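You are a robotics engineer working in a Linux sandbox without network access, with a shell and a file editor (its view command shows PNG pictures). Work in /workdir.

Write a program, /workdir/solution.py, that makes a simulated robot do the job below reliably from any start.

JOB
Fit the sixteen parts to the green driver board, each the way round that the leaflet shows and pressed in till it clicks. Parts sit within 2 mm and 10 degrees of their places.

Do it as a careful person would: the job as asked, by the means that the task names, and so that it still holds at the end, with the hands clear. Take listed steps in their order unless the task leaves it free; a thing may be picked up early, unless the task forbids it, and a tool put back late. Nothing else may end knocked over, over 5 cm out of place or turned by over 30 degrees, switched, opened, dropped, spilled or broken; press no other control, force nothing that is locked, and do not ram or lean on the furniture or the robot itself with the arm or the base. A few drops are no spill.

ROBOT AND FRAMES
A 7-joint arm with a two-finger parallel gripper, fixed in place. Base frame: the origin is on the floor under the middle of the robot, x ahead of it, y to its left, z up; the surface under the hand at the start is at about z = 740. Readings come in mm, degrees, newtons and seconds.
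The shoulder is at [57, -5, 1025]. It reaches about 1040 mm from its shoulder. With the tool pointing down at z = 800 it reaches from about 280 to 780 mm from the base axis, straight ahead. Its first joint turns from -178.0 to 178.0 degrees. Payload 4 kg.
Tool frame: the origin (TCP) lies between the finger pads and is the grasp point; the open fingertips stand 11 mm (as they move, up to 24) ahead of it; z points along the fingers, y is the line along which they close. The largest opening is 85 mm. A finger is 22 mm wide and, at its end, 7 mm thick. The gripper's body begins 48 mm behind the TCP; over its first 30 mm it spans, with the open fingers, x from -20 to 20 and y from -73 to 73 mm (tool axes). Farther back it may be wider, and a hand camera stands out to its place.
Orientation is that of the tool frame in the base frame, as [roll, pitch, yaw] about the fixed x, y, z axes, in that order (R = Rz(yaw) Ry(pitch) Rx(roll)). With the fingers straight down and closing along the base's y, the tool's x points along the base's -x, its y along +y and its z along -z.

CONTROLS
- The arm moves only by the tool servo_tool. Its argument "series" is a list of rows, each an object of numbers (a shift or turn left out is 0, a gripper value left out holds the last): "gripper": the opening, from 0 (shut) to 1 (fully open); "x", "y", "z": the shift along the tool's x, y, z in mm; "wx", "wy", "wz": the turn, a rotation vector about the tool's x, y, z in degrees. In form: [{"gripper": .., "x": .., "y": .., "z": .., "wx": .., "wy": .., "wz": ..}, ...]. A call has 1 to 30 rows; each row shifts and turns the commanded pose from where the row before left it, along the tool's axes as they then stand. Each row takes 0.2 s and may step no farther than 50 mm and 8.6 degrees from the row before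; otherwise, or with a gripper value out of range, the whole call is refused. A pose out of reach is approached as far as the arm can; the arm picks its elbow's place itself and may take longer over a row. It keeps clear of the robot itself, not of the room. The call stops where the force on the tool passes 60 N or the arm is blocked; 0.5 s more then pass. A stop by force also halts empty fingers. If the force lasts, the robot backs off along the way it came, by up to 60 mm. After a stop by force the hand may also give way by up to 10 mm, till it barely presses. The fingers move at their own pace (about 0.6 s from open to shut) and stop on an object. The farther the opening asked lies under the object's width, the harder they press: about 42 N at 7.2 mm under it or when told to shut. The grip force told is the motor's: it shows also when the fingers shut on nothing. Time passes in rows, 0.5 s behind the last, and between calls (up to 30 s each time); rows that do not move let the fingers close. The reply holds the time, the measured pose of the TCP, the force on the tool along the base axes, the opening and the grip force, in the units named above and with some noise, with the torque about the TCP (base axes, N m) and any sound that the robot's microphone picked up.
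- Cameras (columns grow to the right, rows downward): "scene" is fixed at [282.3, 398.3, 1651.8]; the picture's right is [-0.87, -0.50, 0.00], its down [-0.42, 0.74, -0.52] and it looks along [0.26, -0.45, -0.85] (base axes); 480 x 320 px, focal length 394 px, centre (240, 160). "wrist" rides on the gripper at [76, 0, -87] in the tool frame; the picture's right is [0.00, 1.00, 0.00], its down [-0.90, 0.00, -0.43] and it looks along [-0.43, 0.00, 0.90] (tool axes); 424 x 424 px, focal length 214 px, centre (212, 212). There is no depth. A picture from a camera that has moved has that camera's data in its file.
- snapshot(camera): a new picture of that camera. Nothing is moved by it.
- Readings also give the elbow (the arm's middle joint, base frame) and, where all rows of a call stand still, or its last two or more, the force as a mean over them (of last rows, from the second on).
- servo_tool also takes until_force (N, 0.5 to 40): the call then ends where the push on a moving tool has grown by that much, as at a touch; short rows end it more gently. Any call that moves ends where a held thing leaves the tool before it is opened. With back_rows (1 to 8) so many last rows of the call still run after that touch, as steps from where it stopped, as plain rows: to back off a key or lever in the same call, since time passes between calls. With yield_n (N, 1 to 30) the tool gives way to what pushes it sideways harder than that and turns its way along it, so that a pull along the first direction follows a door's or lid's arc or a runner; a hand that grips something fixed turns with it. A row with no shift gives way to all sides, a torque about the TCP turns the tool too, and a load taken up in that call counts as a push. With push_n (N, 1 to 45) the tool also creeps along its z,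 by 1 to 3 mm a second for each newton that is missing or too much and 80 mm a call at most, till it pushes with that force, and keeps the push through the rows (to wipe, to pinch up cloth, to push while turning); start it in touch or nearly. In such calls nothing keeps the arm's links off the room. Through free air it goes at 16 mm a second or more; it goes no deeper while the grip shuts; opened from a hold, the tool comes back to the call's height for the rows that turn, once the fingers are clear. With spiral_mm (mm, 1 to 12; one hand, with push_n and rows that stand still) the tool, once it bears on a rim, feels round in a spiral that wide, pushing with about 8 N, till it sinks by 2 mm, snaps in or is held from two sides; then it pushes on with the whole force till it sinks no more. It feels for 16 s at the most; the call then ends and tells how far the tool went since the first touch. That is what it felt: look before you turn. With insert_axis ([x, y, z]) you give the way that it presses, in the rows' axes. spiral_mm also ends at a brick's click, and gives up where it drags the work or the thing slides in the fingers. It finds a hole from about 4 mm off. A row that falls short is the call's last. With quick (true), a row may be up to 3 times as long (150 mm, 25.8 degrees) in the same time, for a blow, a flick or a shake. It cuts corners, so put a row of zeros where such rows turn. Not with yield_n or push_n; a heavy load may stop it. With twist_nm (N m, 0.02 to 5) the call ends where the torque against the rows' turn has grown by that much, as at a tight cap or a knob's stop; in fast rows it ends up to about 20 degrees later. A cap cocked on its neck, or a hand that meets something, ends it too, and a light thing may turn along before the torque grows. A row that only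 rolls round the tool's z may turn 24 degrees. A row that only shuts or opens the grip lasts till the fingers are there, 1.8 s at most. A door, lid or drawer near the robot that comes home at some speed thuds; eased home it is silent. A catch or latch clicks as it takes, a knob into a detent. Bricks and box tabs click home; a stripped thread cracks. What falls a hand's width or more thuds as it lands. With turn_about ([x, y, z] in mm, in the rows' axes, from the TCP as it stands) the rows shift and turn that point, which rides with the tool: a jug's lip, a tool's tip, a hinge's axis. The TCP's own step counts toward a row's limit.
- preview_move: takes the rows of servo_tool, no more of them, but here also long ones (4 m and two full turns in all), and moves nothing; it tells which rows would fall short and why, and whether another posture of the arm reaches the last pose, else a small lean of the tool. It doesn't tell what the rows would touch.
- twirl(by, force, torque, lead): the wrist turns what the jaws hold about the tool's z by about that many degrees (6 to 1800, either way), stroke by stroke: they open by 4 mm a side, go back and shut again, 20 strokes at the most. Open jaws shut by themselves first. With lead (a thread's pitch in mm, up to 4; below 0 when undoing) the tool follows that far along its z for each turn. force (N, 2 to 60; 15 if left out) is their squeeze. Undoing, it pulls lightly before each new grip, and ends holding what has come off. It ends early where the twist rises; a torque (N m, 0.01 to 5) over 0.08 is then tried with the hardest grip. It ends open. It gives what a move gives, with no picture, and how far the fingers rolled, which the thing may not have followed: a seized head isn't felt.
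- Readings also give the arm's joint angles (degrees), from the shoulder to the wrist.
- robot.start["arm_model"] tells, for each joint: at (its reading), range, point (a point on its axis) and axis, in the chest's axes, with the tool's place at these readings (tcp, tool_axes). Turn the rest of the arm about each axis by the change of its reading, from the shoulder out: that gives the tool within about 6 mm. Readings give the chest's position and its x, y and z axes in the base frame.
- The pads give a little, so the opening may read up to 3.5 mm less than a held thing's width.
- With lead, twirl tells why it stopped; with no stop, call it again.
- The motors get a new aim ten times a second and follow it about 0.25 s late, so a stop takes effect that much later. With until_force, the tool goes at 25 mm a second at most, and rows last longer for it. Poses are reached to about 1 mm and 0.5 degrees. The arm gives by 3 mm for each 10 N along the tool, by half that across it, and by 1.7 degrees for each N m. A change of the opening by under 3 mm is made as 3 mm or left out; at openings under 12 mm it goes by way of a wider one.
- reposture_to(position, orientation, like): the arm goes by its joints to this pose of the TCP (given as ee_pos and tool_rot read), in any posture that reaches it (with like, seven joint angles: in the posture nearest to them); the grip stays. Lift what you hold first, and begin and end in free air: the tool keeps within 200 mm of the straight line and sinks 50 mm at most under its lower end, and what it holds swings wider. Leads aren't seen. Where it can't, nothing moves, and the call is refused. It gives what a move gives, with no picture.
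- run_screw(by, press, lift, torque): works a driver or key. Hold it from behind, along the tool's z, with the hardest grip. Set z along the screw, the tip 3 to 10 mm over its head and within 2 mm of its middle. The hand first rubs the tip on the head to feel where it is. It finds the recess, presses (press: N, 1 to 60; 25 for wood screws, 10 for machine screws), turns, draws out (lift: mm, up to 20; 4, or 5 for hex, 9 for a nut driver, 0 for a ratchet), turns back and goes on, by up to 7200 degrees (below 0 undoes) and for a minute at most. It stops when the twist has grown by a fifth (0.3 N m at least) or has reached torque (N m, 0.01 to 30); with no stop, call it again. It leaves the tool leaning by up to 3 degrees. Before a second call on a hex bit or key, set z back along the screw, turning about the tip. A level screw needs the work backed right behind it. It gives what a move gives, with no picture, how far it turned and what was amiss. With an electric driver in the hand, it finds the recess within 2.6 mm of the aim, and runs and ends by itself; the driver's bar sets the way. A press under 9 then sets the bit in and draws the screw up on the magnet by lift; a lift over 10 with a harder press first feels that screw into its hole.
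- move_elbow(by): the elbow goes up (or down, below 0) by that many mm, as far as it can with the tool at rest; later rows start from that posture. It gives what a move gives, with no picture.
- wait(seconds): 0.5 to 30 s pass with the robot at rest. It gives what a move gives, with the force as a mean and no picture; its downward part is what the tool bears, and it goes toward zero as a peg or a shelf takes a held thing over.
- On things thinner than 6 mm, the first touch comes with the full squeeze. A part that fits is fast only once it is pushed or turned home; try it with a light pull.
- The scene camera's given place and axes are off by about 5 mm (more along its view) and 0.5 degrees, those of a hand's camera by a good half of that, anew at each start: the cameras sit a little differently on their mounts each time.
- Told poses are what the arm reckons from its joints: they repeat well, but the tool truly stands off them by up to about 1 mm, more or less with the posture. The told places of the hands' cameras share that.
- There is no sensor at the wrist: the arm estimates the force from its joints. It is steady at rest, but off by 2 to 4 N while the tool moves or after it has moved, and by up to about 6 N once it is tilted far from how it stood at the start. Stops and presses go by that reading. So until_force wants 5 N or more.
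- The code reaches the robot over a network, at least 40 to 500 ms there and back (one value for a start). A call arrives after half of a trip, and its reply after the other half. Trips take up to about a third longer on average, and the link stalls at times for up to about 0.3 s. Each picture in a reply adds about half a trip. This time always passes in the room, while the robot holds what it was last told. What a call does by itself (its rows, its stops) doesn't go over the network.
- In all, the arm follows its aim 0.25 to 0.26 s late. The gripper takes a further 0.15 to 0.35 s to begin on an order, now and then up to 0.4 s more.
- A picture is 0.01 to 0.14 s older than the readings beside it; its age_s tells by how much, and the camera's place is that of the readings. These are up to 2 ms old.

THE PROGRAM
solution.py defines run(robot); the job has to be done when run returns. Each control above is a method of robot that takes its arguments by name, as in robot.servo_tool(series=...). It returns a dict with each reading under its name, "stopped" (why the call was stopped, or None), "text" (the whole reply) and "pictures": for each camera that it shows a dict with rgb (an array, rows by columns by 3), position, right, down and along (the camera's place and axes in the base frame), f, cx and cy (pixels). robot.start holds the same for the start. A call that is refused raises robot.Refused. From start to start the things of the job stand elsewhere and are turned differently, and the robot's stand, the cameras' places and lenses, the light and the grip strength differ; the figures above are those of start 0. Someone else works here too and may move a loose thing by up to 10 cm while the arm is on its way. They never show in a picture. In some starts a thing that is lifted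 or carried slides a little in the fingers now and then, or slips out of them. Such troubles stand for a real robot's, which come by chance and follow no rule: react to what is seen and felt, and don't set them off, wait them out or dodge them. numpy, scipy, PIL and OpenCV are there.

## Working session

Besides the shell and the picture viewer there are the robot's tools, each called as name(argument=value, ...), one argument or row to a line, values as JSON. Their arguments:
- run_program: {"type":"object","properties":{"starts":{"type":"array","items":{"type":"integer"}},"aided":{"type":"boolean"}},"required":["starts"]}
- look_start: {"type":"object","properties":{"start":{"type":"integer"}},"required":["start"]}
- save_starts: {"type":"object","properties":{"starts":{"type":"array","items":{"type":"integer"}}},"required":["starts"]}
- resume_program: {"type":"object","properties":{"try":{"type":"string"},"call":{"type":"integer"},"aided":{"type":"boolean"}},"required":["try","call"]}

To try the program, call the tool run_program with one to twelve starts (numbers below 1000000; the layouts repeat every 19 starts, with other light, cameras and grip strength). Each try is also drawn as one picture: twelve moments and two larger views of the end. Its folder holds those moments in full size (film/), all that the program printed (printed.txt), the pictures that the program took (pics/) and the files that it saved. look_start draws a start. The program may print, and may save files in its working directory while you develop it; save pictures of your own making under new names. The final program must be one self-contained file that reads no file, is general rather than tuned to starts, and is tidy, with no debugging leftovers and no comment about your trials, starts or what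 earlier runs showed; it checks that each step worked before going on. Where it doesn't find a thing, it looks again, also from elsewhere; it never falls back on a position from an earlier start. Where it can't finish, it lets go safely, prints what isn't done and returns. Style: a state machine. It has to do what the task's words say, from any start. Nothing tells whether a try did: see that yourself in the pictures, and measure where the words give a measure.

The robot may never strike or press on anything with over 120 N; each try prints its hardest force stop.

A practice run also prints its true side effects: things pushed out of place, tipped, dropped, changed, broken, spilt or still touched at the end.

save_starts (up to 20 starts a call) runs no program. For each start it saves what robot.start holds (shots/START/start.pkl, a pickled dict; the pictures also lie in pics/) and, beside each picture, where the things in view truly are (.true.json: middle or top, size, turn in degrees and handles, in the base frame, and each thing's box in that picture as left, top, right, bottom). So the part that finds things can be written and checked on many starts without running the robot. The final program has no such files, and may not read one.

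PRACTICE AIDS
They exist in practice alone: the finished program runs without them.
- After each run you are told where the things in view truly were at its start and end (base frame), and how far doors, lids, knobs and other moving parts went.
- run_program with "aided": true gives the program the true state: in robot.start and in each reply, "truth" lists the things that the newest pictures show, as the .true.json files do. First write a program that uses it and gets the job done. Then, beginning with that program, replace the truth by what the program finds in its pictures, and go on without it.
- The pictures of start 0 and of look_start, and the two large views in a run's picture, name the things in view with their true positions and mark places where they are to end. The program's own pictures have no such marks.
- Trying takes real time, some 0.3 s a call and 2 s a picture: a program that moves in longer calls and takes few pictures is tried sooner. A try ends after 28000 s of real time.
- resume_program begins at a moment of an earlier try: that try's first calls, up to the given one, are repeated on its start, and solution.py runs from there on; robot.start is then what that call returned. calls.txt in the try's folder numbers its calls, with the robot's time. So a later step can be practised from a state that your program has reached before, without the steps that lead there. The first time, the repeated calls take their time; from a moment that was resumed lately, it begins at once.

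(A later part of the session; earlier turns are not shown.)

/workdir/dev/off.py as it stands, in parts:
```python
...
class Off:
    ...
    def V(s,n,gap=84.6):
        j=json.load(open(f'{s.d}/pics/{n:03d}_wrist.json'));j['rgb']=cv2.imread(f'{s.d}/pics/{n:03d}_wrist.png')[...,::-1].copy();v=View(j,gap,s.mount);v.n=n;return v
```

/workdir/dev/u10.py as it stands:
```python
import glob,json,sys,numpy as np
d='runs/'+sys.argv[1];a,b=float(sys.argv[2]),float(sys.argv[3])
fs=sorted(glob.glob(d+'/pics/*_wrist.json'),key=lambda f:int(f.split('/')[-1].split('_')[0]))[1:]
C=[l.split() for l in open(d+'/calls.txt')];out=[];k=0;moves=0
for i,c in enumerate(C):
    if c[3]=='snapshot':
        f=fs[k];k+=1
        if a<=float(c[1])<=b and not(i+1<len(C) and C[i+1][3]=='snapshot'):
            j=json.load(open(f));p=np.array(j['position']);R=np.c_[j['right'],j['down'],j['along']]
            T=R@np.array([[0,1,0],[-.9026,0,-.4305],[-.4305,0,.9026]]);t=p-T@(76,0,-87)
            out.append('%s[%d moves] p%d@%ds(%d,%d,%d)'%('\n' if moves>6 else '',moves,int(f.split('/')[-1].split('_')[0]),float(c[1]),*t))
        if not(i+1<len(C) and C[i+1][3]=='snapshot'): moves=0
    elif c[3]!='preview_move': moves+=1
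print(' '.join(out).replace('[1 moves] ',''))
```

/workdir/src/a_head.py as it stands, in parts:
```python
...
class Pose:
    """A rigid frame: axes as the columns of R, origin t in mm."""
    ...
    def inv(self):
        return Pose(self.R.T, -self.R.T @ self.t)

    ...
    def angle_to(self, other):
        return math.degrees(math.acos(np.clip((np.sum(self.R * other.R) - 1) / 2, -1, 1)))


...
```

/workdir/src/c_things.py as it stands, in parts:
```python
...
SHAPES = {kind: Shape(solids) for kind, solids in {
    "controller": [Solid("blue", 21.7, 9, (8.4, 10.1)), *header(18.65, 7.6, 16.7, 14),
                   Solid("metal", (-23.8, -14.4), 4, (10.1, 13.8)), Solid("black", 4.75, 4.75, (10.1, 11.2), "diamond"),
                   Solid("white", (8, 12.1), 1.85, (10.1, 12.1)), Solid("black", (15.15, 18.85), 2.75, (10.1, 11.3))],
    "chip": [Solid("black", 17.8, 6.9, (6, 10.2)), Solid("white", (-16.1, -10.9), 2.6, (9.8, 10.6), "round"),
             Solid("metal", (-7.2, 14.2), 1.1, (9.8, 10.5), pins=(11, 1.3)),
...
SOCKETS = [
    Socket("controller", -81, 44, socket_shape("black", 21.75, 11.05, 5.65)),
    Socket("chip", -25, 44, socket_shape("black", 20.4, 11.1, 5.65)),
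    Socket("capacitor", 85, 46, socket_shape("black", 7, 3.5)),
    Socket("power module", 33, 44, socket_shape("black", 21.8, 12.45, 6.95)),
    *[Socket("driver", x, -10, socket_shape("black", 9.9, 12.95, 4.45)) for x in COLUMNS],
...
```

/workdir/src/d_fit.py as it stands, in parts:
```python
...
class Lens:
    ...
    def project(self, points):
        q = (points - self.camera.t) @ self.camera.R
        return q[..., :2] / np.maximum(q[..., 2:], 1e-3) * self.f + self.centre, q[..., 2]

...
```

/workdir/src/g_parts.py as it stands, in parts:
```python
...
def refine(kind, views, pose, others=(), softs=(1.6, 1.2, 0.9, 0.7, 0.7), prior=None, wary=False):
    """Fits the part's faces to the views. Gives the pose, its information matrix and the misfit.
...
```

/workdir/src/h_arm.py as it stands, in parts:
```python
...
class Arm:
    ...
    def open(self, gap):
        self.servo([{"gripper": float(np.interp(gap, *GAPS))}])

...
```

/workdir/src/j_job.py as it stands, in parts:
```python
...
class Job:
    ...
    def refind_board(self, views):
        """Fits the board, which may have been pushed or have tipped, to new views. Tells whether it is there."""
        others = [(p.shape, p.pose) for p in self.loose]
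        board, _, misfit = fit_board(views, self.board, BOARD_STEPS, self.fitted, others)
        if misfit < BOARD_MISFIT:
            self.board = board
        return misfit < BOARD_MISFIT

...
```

View /workdir/pics/last.png

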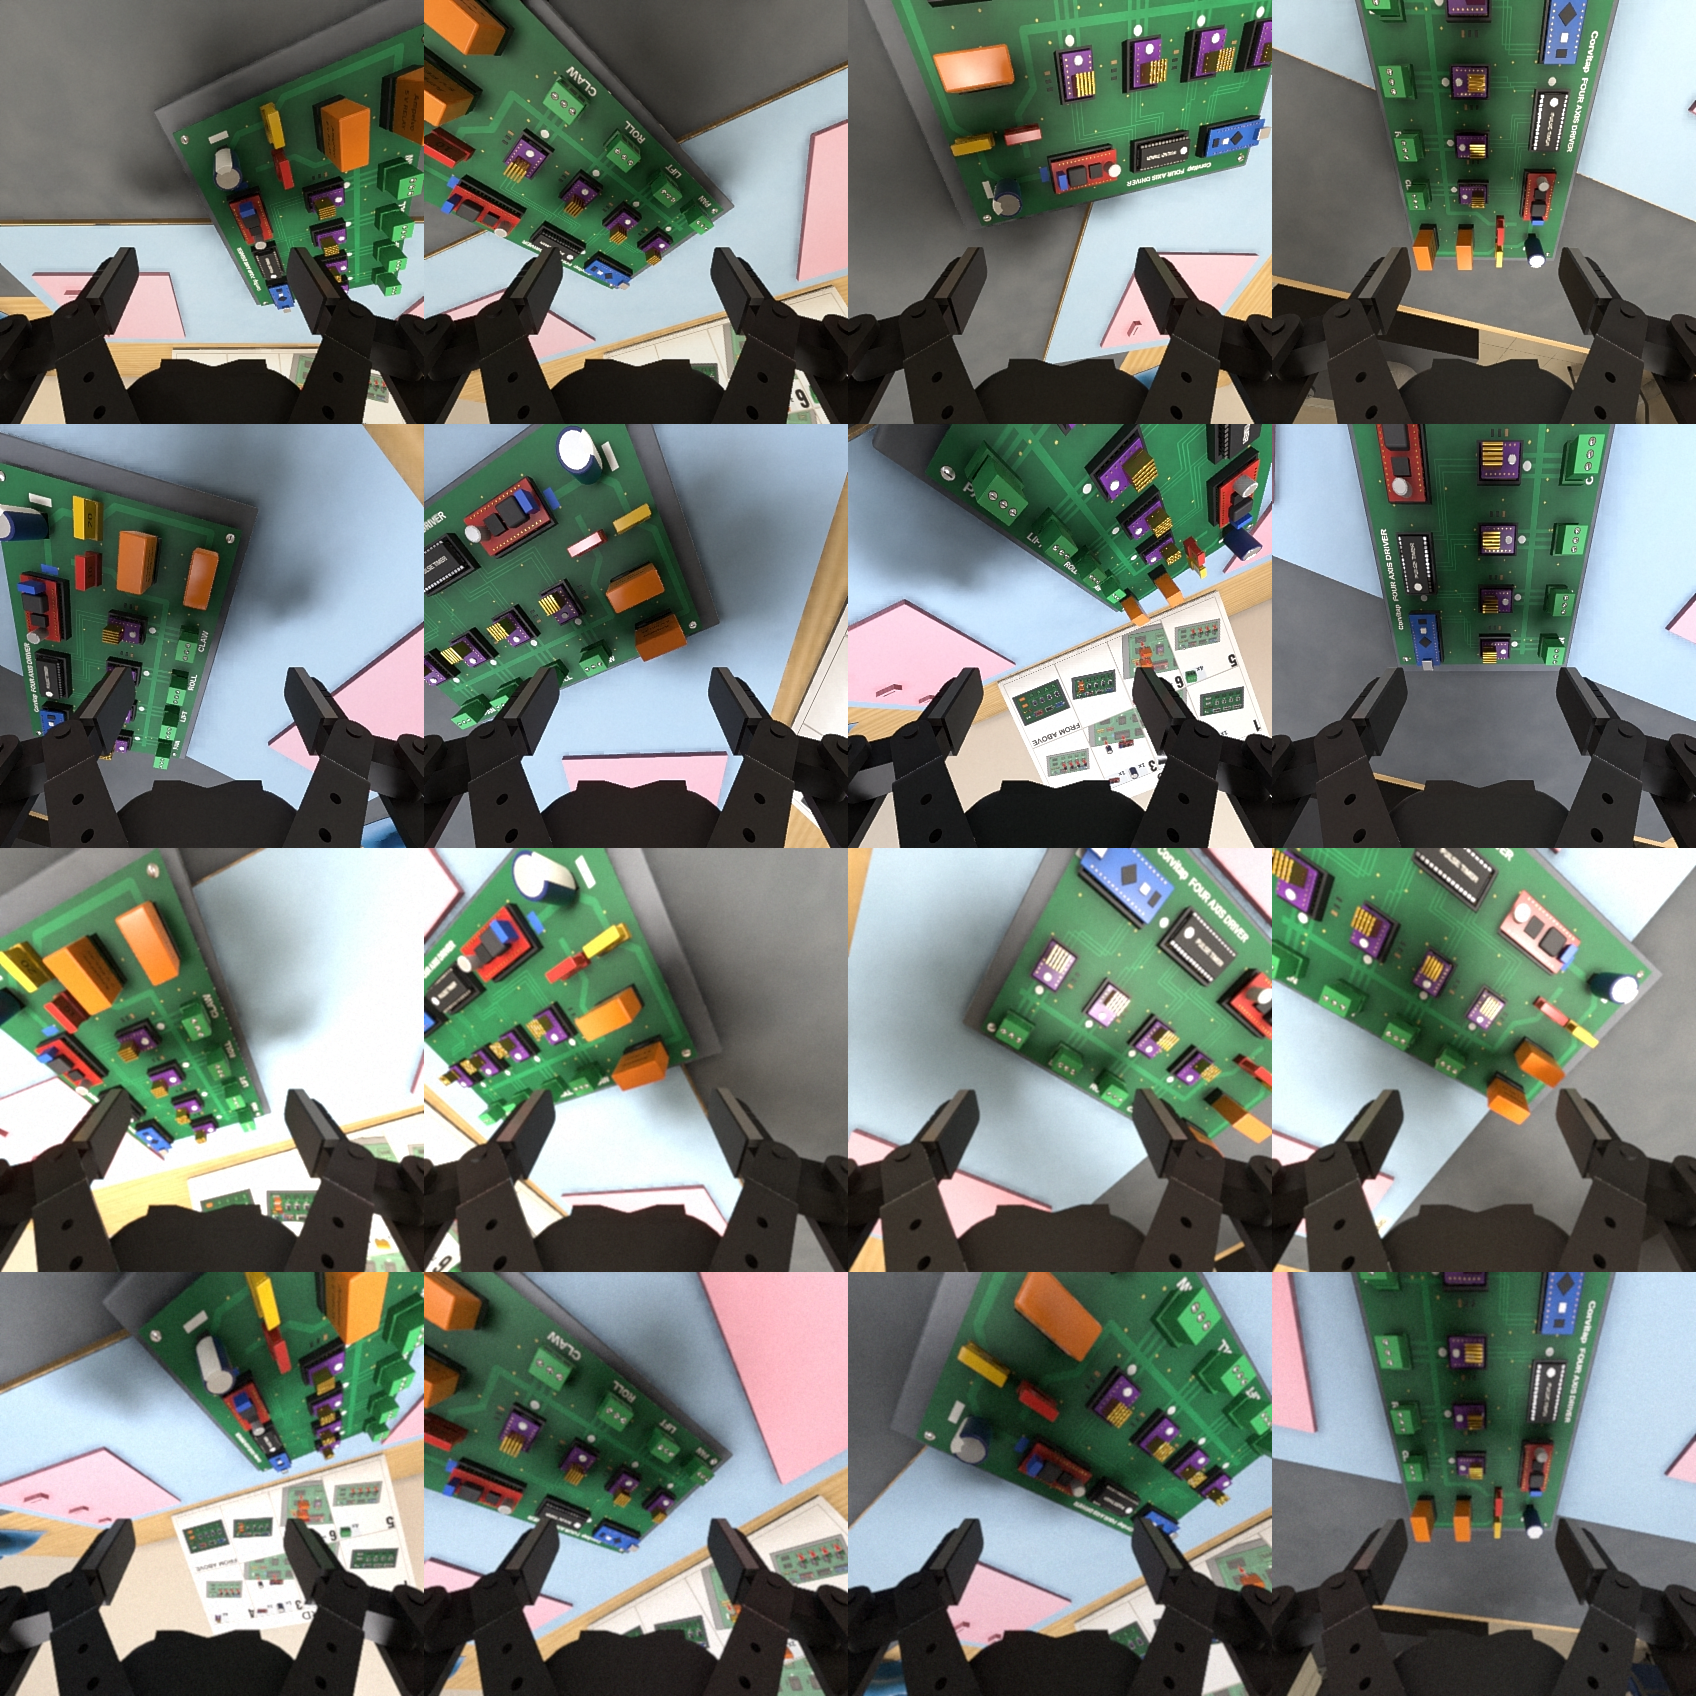

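View /workdir/pics/last2.png

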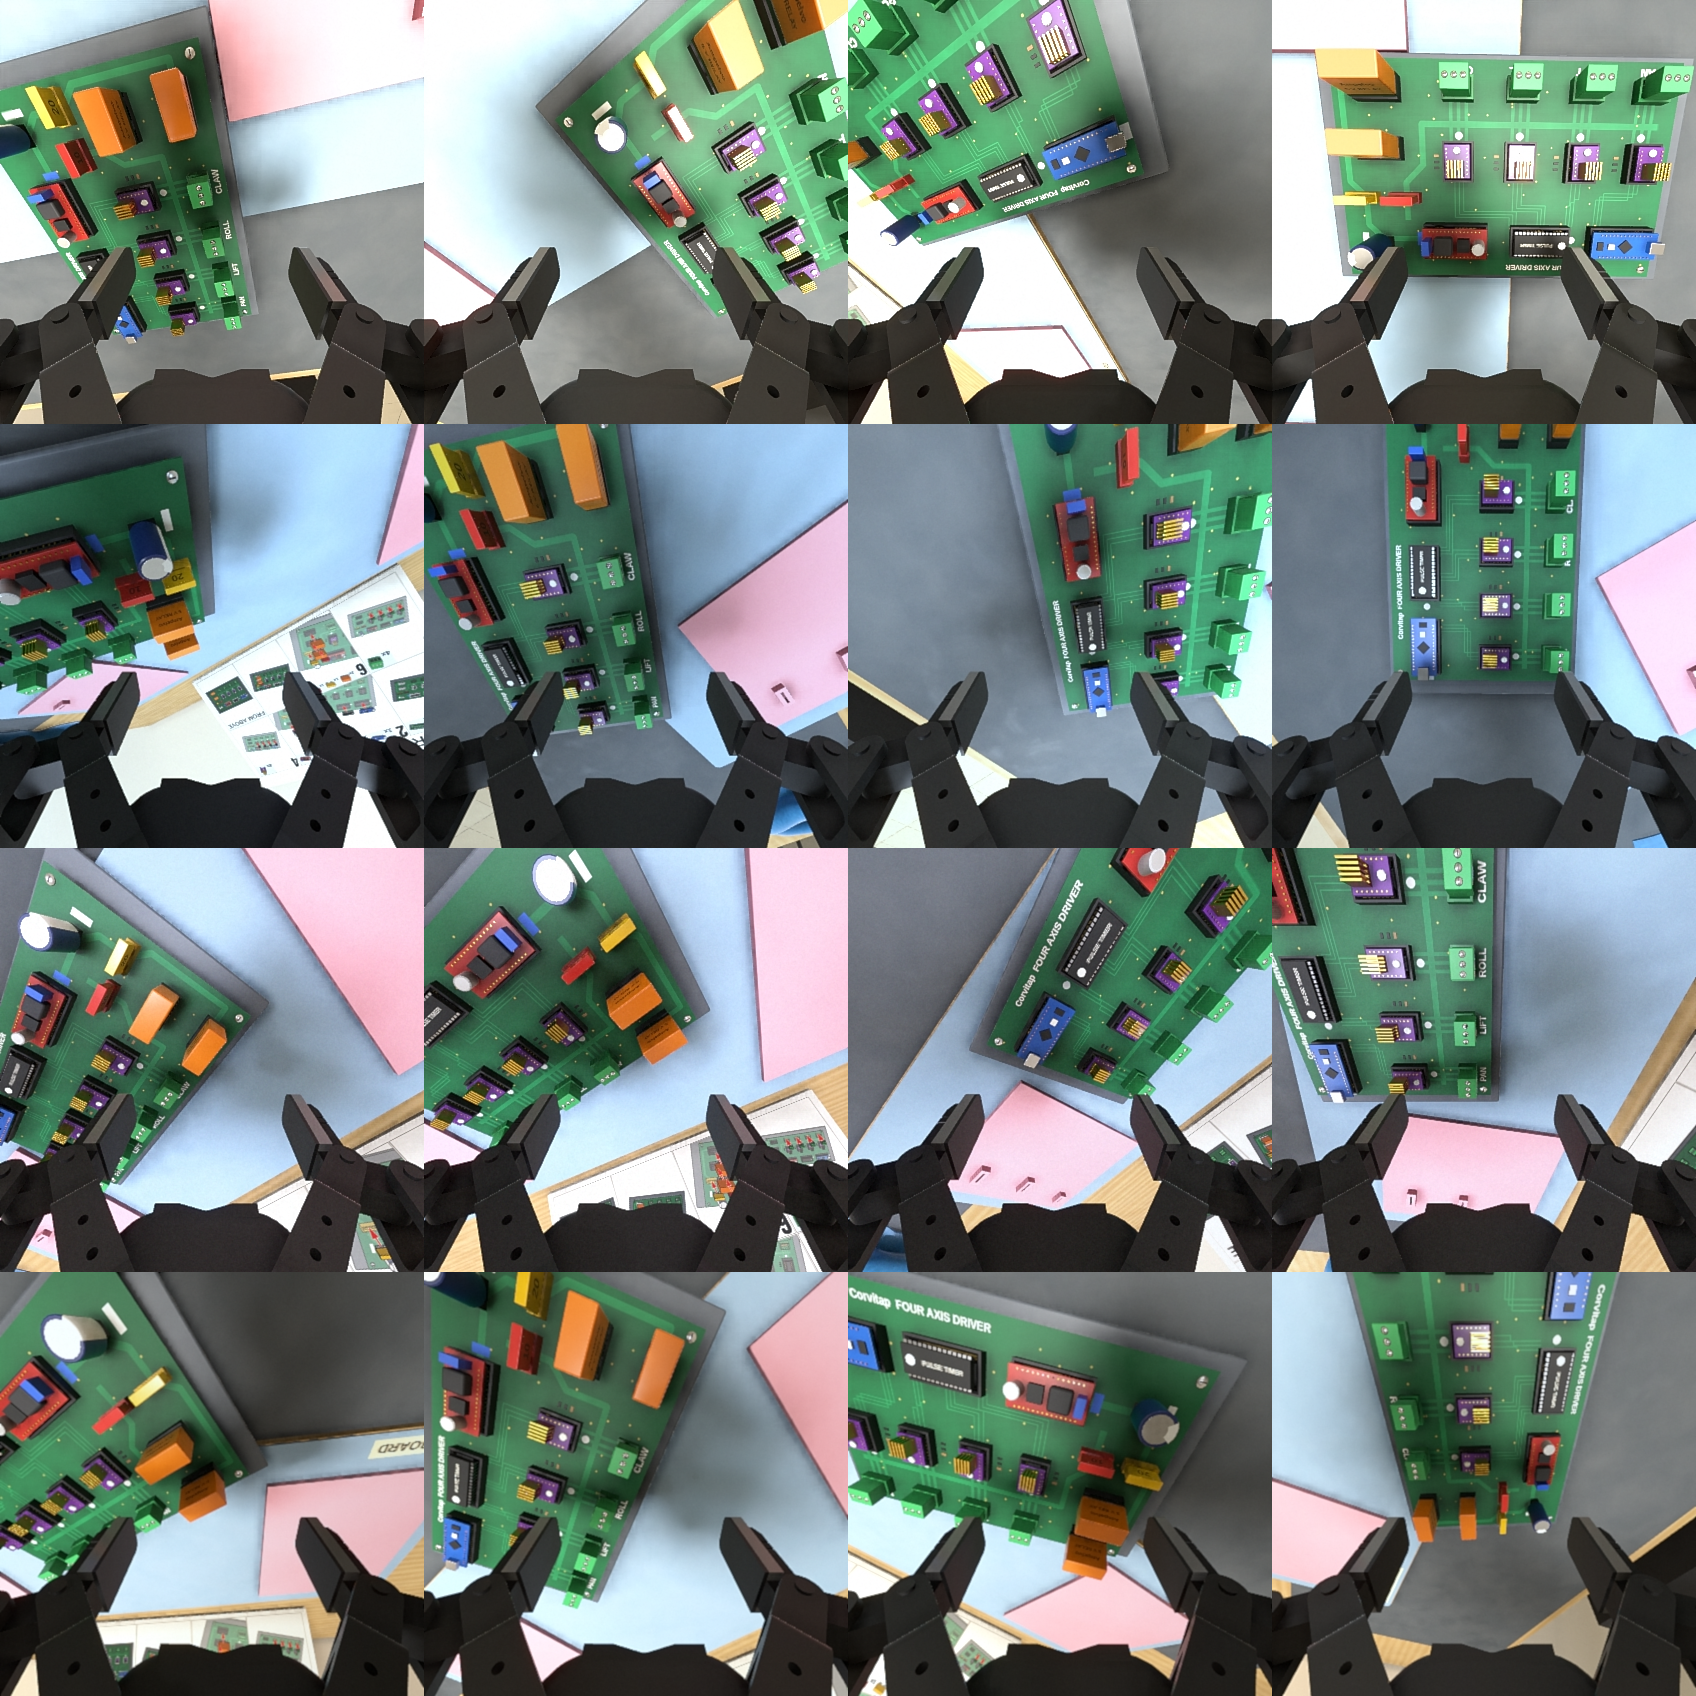

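```bash
cd /workdir && cat dev/w9.py | head -30; python3 dev/w9.py 044_start154 "(505,-23,117)" | cut -c1-400 | head -70; cat dev/u2.py; sed -n 440,575p src/j_job.py
```

```text
# compact timeline of an untraced run: grips/sets (cluster of places) and insert attempts
import glob,json,sys,numpy as np
d='runs/'+sys.argv[1];B=np.array(eval(sys.argv[2]),float);a=np.radians(B[2]);R=np.array([[np.cos(a),np.sin(a)],[-np.sin(a),np.cos(a)]])
S={'ctl':(-81,44),'chip':(-25,44),'cap':(85,46),'pow':(33,44),'fy':(95,14),'fr':(67,14),'r1':(81,-18),'r2':(81,-54)}
for i,x in enumerate((-89,-49,-9,31)): S['d%d'%i]=(x,-10);S['p%d'%i]=(x,-54)
fs=sorted(glob.glob(d+'/pics/*_wrist.json'),key=lambda f:int(f.split('/')[-1].split('_')[0]))[1:]
C=[l.split() for l in open(d+'/calls.txt')];out=[];k=0;moves=0;last=None;looks=0
for i,c in enumerate(C):
    if c[3]=='snapshot':
        f=fs[k];k+=1
        if not(i+1<len(C) and C[i+1][3]=='snapshot'):
            j=json.load(open(f));p=np.array(j['position']);M=np.c_[j['right'],j['down'],j['along']]
            T=M@np.array([[0,1,0],[-.9026,0,-.4305],[-.4305,0,.9026]]);t=p-T@(76,0,-87);n=int(f.split('/')[-1].split('_')[0])
            if moves>6 and last is not None:
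                q=R@(last[:2]-B[:2]);s=min(S,key=lambda s:np.linalg.norm(q-S[s]))
                out.append('%dL '%looks+('\n'*0+'<%s>'%s if np.linalg.norm(q-S[s])<28 else '(%d,%d)'%tuple(last[:2]))+'p%d'%n);looks=0
            moves=0;last=t+T[:,2]*20;looks+=1
    elif c[3]!='preview_move': moves+=1
print(' '.join(out))
21L (720,103)p104 3L <ctl>p127 4L (755,244)p151 1L (676,277)p161 3L <chip>p184 5L (482,-306)p212 6L (414,-343)p244 8L (397,-336)p287 8L (406,-428)p329 1L (410,-346)p339 3L <cap>p358 2L <cap>p375 2L <cap>p392 5L (680,-35)p415 3L <pow>p435 5L (518,206)p456 3L <d0>p478 1L <d0>p488 5L (789,105)p512 3L <d1>p534 5L (623,265)p561 3L <d2>p578 8L (789,251)p612 4L <d3>p633 5L (511,246)p657 3L <p0>p682 5L (5
import sys;exec(open('dev/lib.py').read())
d='runs/'+sys.argv[1];ims=[]
for n in sys.argv[2:]:
    im=cv2.imread(f'{d}/pics/{int(n):03d}_wrist.png')[...,::-1]
    ims.append(text((255*(im/255.)**.7).astype('u1'),n))
sheet(ims,4,'u2',380)
        if arm.measured().t[2] > goal.t[2] + 3:
            return self.failed(self.unblock)
        arm.trim(goal, self.hold.t)
        return self.insert

    def unblock(self):
        """Something is in the way at the socket: frees the hand and goes to see what it is."""
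        self.arm.withdraw(25 * Z)
        self.put_aside()
        self.arm.clicked, self.presses = False, 0
        return self.verify if not self.hold and self.look_at(self.board @ self.socket.mouth.t) else self.recover

    def bear(self, force, rest, wipe=()):
        """Pushes towards the socket with this force. It makes up for the arm's give, and goes along where the board tips."""
        arm, mouth = self.arm, self.socket.mouth.t
        board = pressed(self.local, mouth, force, self.ground.relief)
        down = -board.R[:, 2]
        sinking = (board @ mouth - self.tipped @ mouth) @ down
        goal = (board @ self.tipped.inv() @ arm.aim).shifted((self.borne - force) * arm.give() - sinking * down)
        arm.push(down, force, rest, [goal, *(goal.shifted(step @ self.socket_axes()) for step in wipe)])
        self.tipped, self.borne = board, force

    def pins(self):
        """Where the held part's pins are in the frame of the socket's mouth, by the deeper of the two reckonings of the hold."""
        now, first = (self.offset(self.arm.measured() @ hold, self.tipped).t for hold in (self.hold, self.gripped))
        return np.array([*now[:2], min(now[2], first[2])])

    def insert(self):
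        """Wipes the pins into the socket's mouth under a light push, then pushes harder until they click, stick or slip aside."""
        arm, kind, gap, slipped = self.arm, self.socket.kind, self.arm.gap, False
        deepest = 4.5 if kind == "capacitor" else 7.5 if kind in FUSES else math.inf
        most = max(0.8 * arm.reply["grasp_force"], 17) + 8 * (self.doubt() > 5) if kind == "capacitor" else math.inf
        arm.shift((1.5 - HOVER) * self.local.R[:, 2], 1.5, rest=0)
        if arm.is_empty:
            return self.lost
        self.tipped, self.borne, arm.clicked = self.local, 0, False
        self.bear(5, 8)
        if self.pins()[2] > -3.5 and not arm.is_empty:
            self.bear(11, 3, WIPE * (0.7 if kind in FUSES else 1))
        entered = self.pins()
        for force, least_depth in ((17, -math.inf), (24, -math.inf), (31, 2.5)):
            if not (arm.clicked or slipped or arm.is_empty) and -self.pins()[2] > least_depth and force <= most:
                self.bear(force, 10)
                slipped = np.linalg.norm((self.pins() - entered)[:2]) > 2 or -self.pins()[2] > deepest
        stands_alone = -self.pins()[2] > 3.5 - 0.25 * self.misses and not slipped and kind not in ("capacitor", *FUSES)
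        if not arm.is_empty:
            self.bear(7, 8)
        clamps_socket = arm.gap > gap + 0.3 and -self.pins()[2] > 4
        if arm.clicked and self.pins()[2] < 3.5 or stands_alone and not arm.is_empty or clamps_socket:
            return self.release
        if arm.is_empty:
            return self.lost
        self.misses += 1
        arm.withdraw(14 * Z)
        return self.observe() or self.align if self.misses < len(PROBES) and not slipped else self.failed(self.put_aside)

    def release(self):
        """Lets go of the part in its socket."""
        arm = self.arm
        arm.open(arm.gap + 3.5)
        arm.withdraw(self.local.R[:, 2] * (SHAPES[self.socket.kind].hi[2] + 12))
        self.hold, self.presses = None, 0
        return self.verify

    def verify(self):
        """Checks the board's place. A part that has clicked is fitted; any other is looked at: it stands proud or has fallen over."""
        arm, socket, kind = self.arm, self.socket, self.socket.kind
        arm.open(45)
        views = [arm.look()]
        clicked, arm.clicked = arm.clicked, False
        pose = Pose(self.twin, socket.home.t if clicked else socket.mouth.t - 3 * Z)
        if clicked:
            self.fitted[socket] = pose
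        if self.track_board(views, [(SHAPES[kind], self.board @ pose)] * (not clicked)):
            self.board = slid(self.board, self.local, socket.mouth.t)
        elif not self.refind_board(self.look_over_board(4)):
            return self.survey
        if clicked:
            return self.choose
        pose = self.board @ pose
        prior = (pose, information(pose, pose.t, (0.7, 0.7, 2), (6, 6, 2)))
        self.part = Sighting(kind, *refine(kind, views, pose, self.bodies(), prior=prior), self.evidences(views), None)
        if self.part.misfit > 0.4 or not self.stands_in_socket(self.part) or self.presses > 1:
            for _ in range(2):
                views += self.look_at(self.part.middle, views)
            if (found := self.study(self.part, views)) and found[0].is_real():
                self.part = found[0]
                if not self.stands_in_socket(self.part):
                    self.presses = math.inf
                elif self.presses and self.offset(self.part.pose, self.board).t[2] < socket.home.t[2] + 0.7:
                    return self.settle
        if self.presses < 3:
            return self.press
        self.loose.append(self.part)
        return self.failed(self.inspect)

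    def stands_in_socket(self, part):
        offset = min((self.offset(part.pose @ Pose(twin), self.board) for twin in twins(part.kind)), key=Pose().angle_to)
        return np.linalg.norm(offset.t[:2]) < 2.2 and offset.t[2] < 0.5 and offset.angle_to(Pose()) < 11

    def press(self):
        """Feels with the shut fingertips how high the part stands and, if it is in its socket, presses it home."""
        arm, socket, up = self.arm, self.socket, self.board.R[:, 2]
        top = socket.home.t + self.twin @ MODULE_TOPS.get(socket.kind, (0, 0, SHAPES[socket.kind].hi[2]))
        cost, tool = poking(self.board @ top, self.obstacles(), arm.aim.R)
        self.presses += 1
        self.loose.append(self.part)
        ready = np.isfinite(cost) and arm.travel(tool.shifted(14 * up), self.obstacles(), gap=0, margin=6)
        self.loose.pop()
        if not ready:
            return self.verify

        def height():
            return (self.tipped.inv() @ (arm.measured() @ (tool.inv() @ (self.board @ top))) - top)[2]

        self.local, self.tipped, self.borne, home = self.board, self.board, 0, False
        arm.reach(tool.shifted(1 * up), 3)
        self.bear(6, 8)
        if -2.5 < height() < 5.5:
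            for force in (22, 28 + 4 * self.presses):
                if not arm.clicked:
                    self.bear(force, 12)
            home = self.presses > 1 and height() < 0.8
        else:
            self.presses = math.inf
        self.bear(3, 6)
        arm.withdraw(40 * up)
        return self.settle if home else self.verify

    def settle(self):
        """The part is as deep as it goes, so there is no click to wait for."""
        if not self.tries["reviewed", self.socket]:
            print(f"The {self.socket.kind} is as deep as it goes, but no click was heard.")
        self.fitted[self.socket] = Pose(self.twin, self.socket.home.t)
        return self.choose
```

```bash
cd /workdir && python3 dev/w9.py 044_start154 "(505,-23,117)" | cut -c380-; python3 dev/u10.py 044_start154 960 1420; tail -3 runs/044_start154/calls.txt; ls runs/044_start154/pics | grep png | sort -n | tail -8
```

```text
657 3L <p0>p682 5L (583,273)p707 3L <p1>p738 5L (798,208)p758 3L <p2>p776 5L (604,348)p800 6L (419,331)p838 3L <p3>p858 8L (567,-295)p894 3L <fy>p914 8L (568,-333)p948 10L (417,-336)p996 3L <fr>p1014 3L (776,-10)p1031 4L (716,50)p1051 3L <r1>p1071 5L (731,-256)p1094 3L <r2>p1117

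[14 moves] p682@981s(584,-60,824) p685@985s(567,219,845) p688@987s(636,254,844) p692@992s(648,228,822) [2 moves] p698@1003s(583,272,805) 
[7 moves] p707@1013s(583,273,819) [4 moves] p720@1031s(572,-41,837) p722@1034s(574,-42,811) 
[14 moves] p738@1061s(574,-43,825) p741@1066s(880,193,828) p744@1068s(867,128,819) p747@1071s(832,258,813) p750@1075s(794,204,800) 
[7 moves] p758@1085s(794,204,812) p761@1089s(547,-11,834) p763@1091s(549,-11,810) 
[11 moves] p776@1115s(551,-10,826) p779@1120s(670,376,818) p782@1122s(597,422,819) p786@1128s(588,417,805) [2 moves] p792@1139s(604,348,784) 
[7 moves] p800@1149s(603,348,800) [2 moves] p804@1159s(421,331,780) [6 moves] p813@1170s(450,383,827) p816@1172s(421,404,814) p820@1179s(404,405,805) [4 moves] p830@1196s(433,323,782) 
[7 moves] p838@1206s(434,324,798) p841@1211s(554,37,833) p843@1214s(555,37,808) 
[13 moves] p858@1240s(556,37,821) p862@1244s(498,-289,814) p866@1247s(533,-358,814) p869@1252s(572,-370,817) p872@1255s(586,-325,817) [2 moves] p876@1266s(633,-332,804) p880@1272s(634,-253,819) [2 moves] p885@1284s(552,-290,787) 
[7 moves] p894@1295s(553,-291,803) p898@1301s(464,64,827) p900@1303s(466,64,802) 
[13 moves] p914@1328s(465,64,817) p918@1333s(495,-317,813) p922@1335s(530,-389,819) [2 moves] p926@1347s(569,-392,813) p929@1352s(607,-392,805) p932@1357s(628,-317,811) p935@1360s(582,-388,810) p939@1370s(571,-339,794) 
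[7 moves] p948@1381s(572,-337,808) p952@1384s(419,-341,784) [6 moves] p961@1396s(471,-115,824) p965@1399s(499,33,826) p968@1404s(464,55,824) [2 moves] p972@1414s(507,82,832)
1067 1704.8 s servo_tool
1068 1705.0 s preview_move
1069 1707.0 s servo_tool
1101_wrist.png
1116_wrist.png
1117_wrist.png
1120_wrist.png
1121_wrist.png
1124_wrist.png
1128_wrist.png
1132_wrist.png
```

```bash
cd /workdir && cat > dev/z9.py <<'EOF'
exec(open('dev/off.py').read())
o=Off('044_start154');job=o.job
vs=[o.V(n) for n in (1121,1124,1128,1132)]
job.fitted={s:s.home for s in SOCKETS}
print('board found',job.refind_board(vs),job.board.t)
ims=[]
for s in [s for s in SOCKETS if s.kind=='plug']:
    for v in vs:
        uv=v.project((job.board@s.home.t+[0,0,8])[None])[0][0]
        ims.append(cv2.resize(cv2.getRectSubPix(v.rgb.astype('u1'),(70,70),tuple(map(float,uv))),(280,280),interpolation=cv2.INTER_CUBIC))
    fit=refine('plug',vs,job.board@s.home,[(SHAPES[t.kind],job.board@t.home) for t in SOCKETS if t is not s]+[(t.shape,job.board@t.mouth) for t in SOCKETS])
    off=(job.board@s.home).inv()@fit[0];print(s.mouth.t,np.round(off.t,1),round(off.angle_to(Pose()),1))
im=np.vstack([np.hstack(ims[4*i:4*i+4]) for i in range(4)])
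cv2.imwrite('pics/z9.png',(255*(im[...,::-1]/255.)**.7).astype('u1'))
EOF
python3 dev/z9.py; awk '$2>1030 && $2<1116' runs/044_start154/calls.txt | tr '\n' ';' | sed 's/ s / /g; s/servo_tool/S/g; s/preview_move/p/g'; python3 dev/u2.py 044_start154 763 776 843 858 722 738 682 1132
```

```text
board found True [505.79 -23.79 771.83]
[-89. -54.   0.] [-0.6 -0.6 -0.5] 1.5
[-49. -54.   0.] [-1.1 -0.6 -0.4] 3.4
[ -9. -54.   0.] [ 0.4 -1.5  1.1] 4.5
[ 31. -54.   0.] [-0.1 -0.5 -0.5] 3.0
662 1031.3 S;663 1031.5 snapshot;664 1034.0 S;665 1034.1 snapshot;666 1035.6 S;667 1036.9 S;668 1038.2 S;669 1039.4 S;670 1040.5 S;671 1043.3 S;672 1048.4 S;673 1051.2 S;674 1053.7 S;675 1055.7 S;676 1057.1 S;677 1058.6 S;678 1059.8 S;679 1061.3 S;680 1061.5 snapshot;681 1061.8 p;682 1066.1 S;683 1066.3 snapshot;684 1066.5 p;685 1068.2 S;686 1068.4 snapshot;687 1069.2 p;688 1071.5 S;689 1071.6 snapshot;690 1072.8 p;691 1075.3 S;692 1075.4 snapshot;693 1076.5 S;694 1078.1 S;695 1080.0 S;696 1081.2 S;697 1082.4 S;698 1083.5 S;699 1085.0 S;700 1085.1 snapshot;701 1085.4 p;702 1089.3 S;703 1089.4 snapshot;704 1091.7 S;705 1091.9 snapshot;706 1093.4 S;707 1094.4 S;708 1097.5 S;709 1102.5 S;710 1105.4 S;711 1107.9 S;712 1109.8 S;713 1111.3 S;714 1112.7 S;715 1114.0 S;716 1115.2 S;717 1115.4 snapshot;718 1115.8 p;
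```

View /workdir/pics/z9.png

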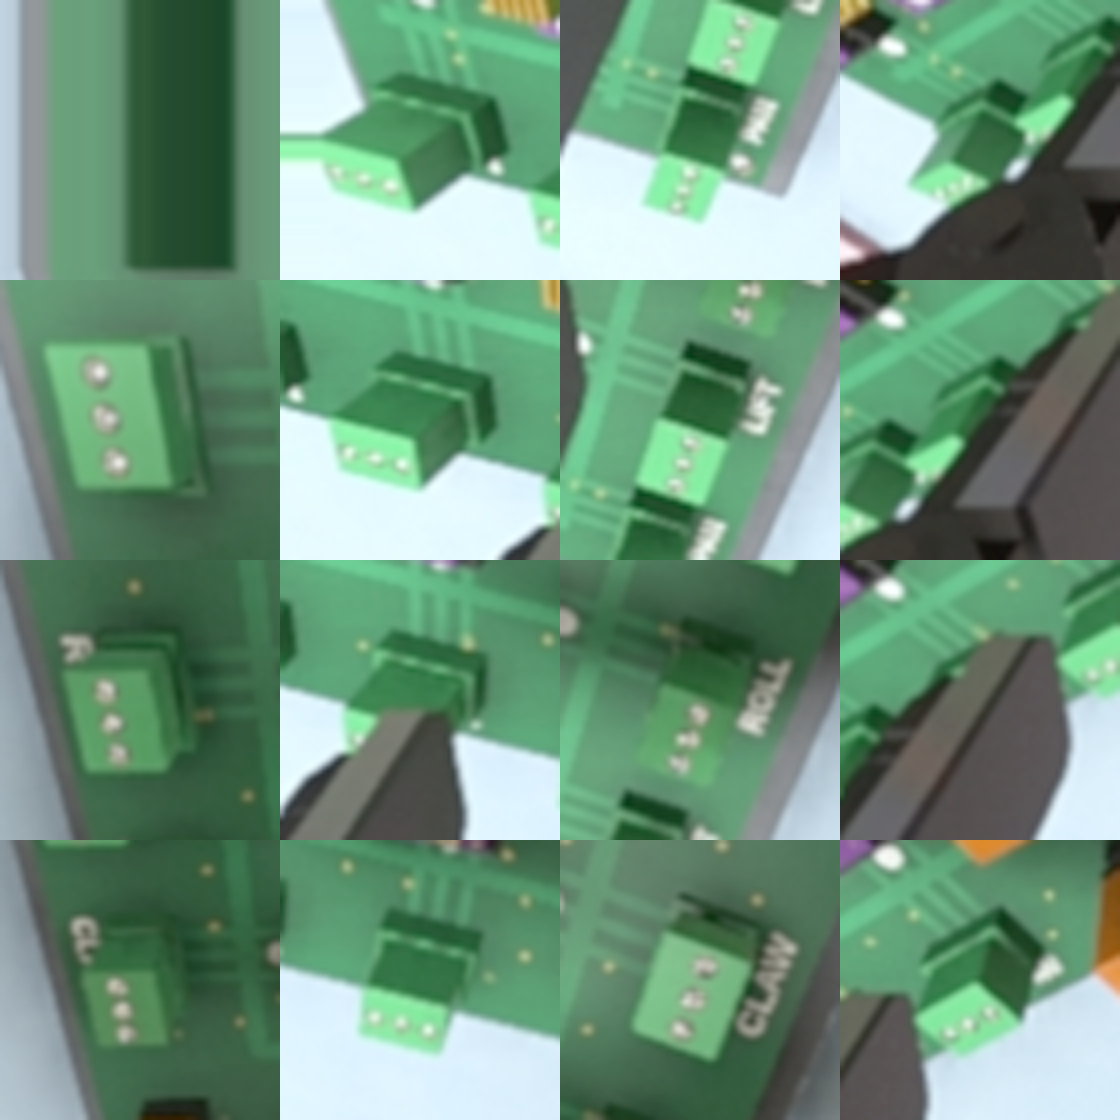

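View /workdir/pics/u2.png

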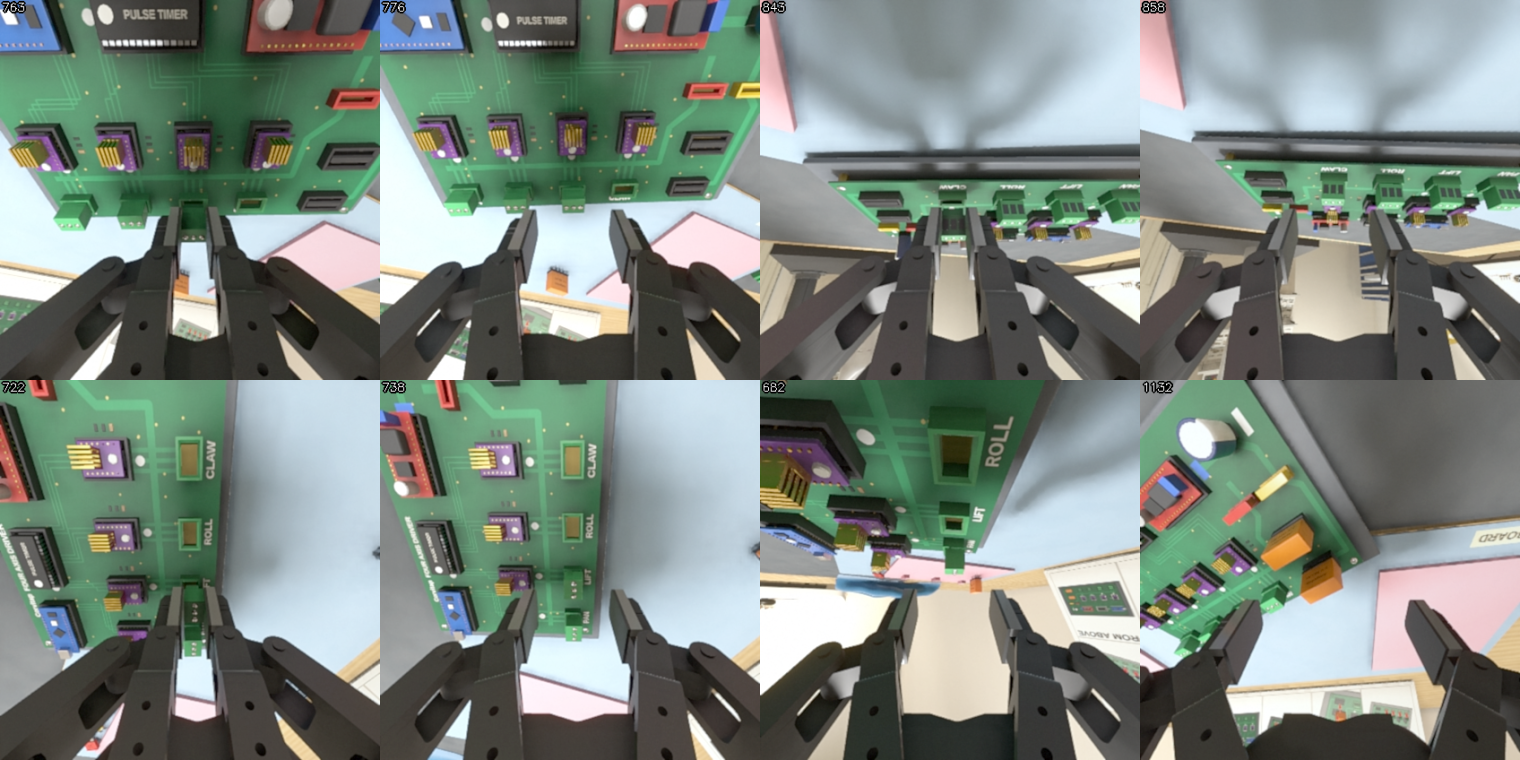

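```bash
cd /workdir && cmp solution.py bak/044/solution.py && cmp solution.py runs/044_start154/solution.py && echo "solution.py is the file that ran"; grep -nE "[^_.a-z]open\(|pickle|imwrite|imread|truth|TODO|debug" solution.py; grep -n "^import\|^from" solution.py
```

```text
solution.py is the file that ran
1559:    def open(self, gap):
13:import collections
14:import contextlib
15:import functools
16:import itertools
17:import math
18:import re
20:import cv2
21:import numpy as np
22:from scipy import ndimage, optimize, spatial
23:from scipy.spatial.transform import Rotation
```

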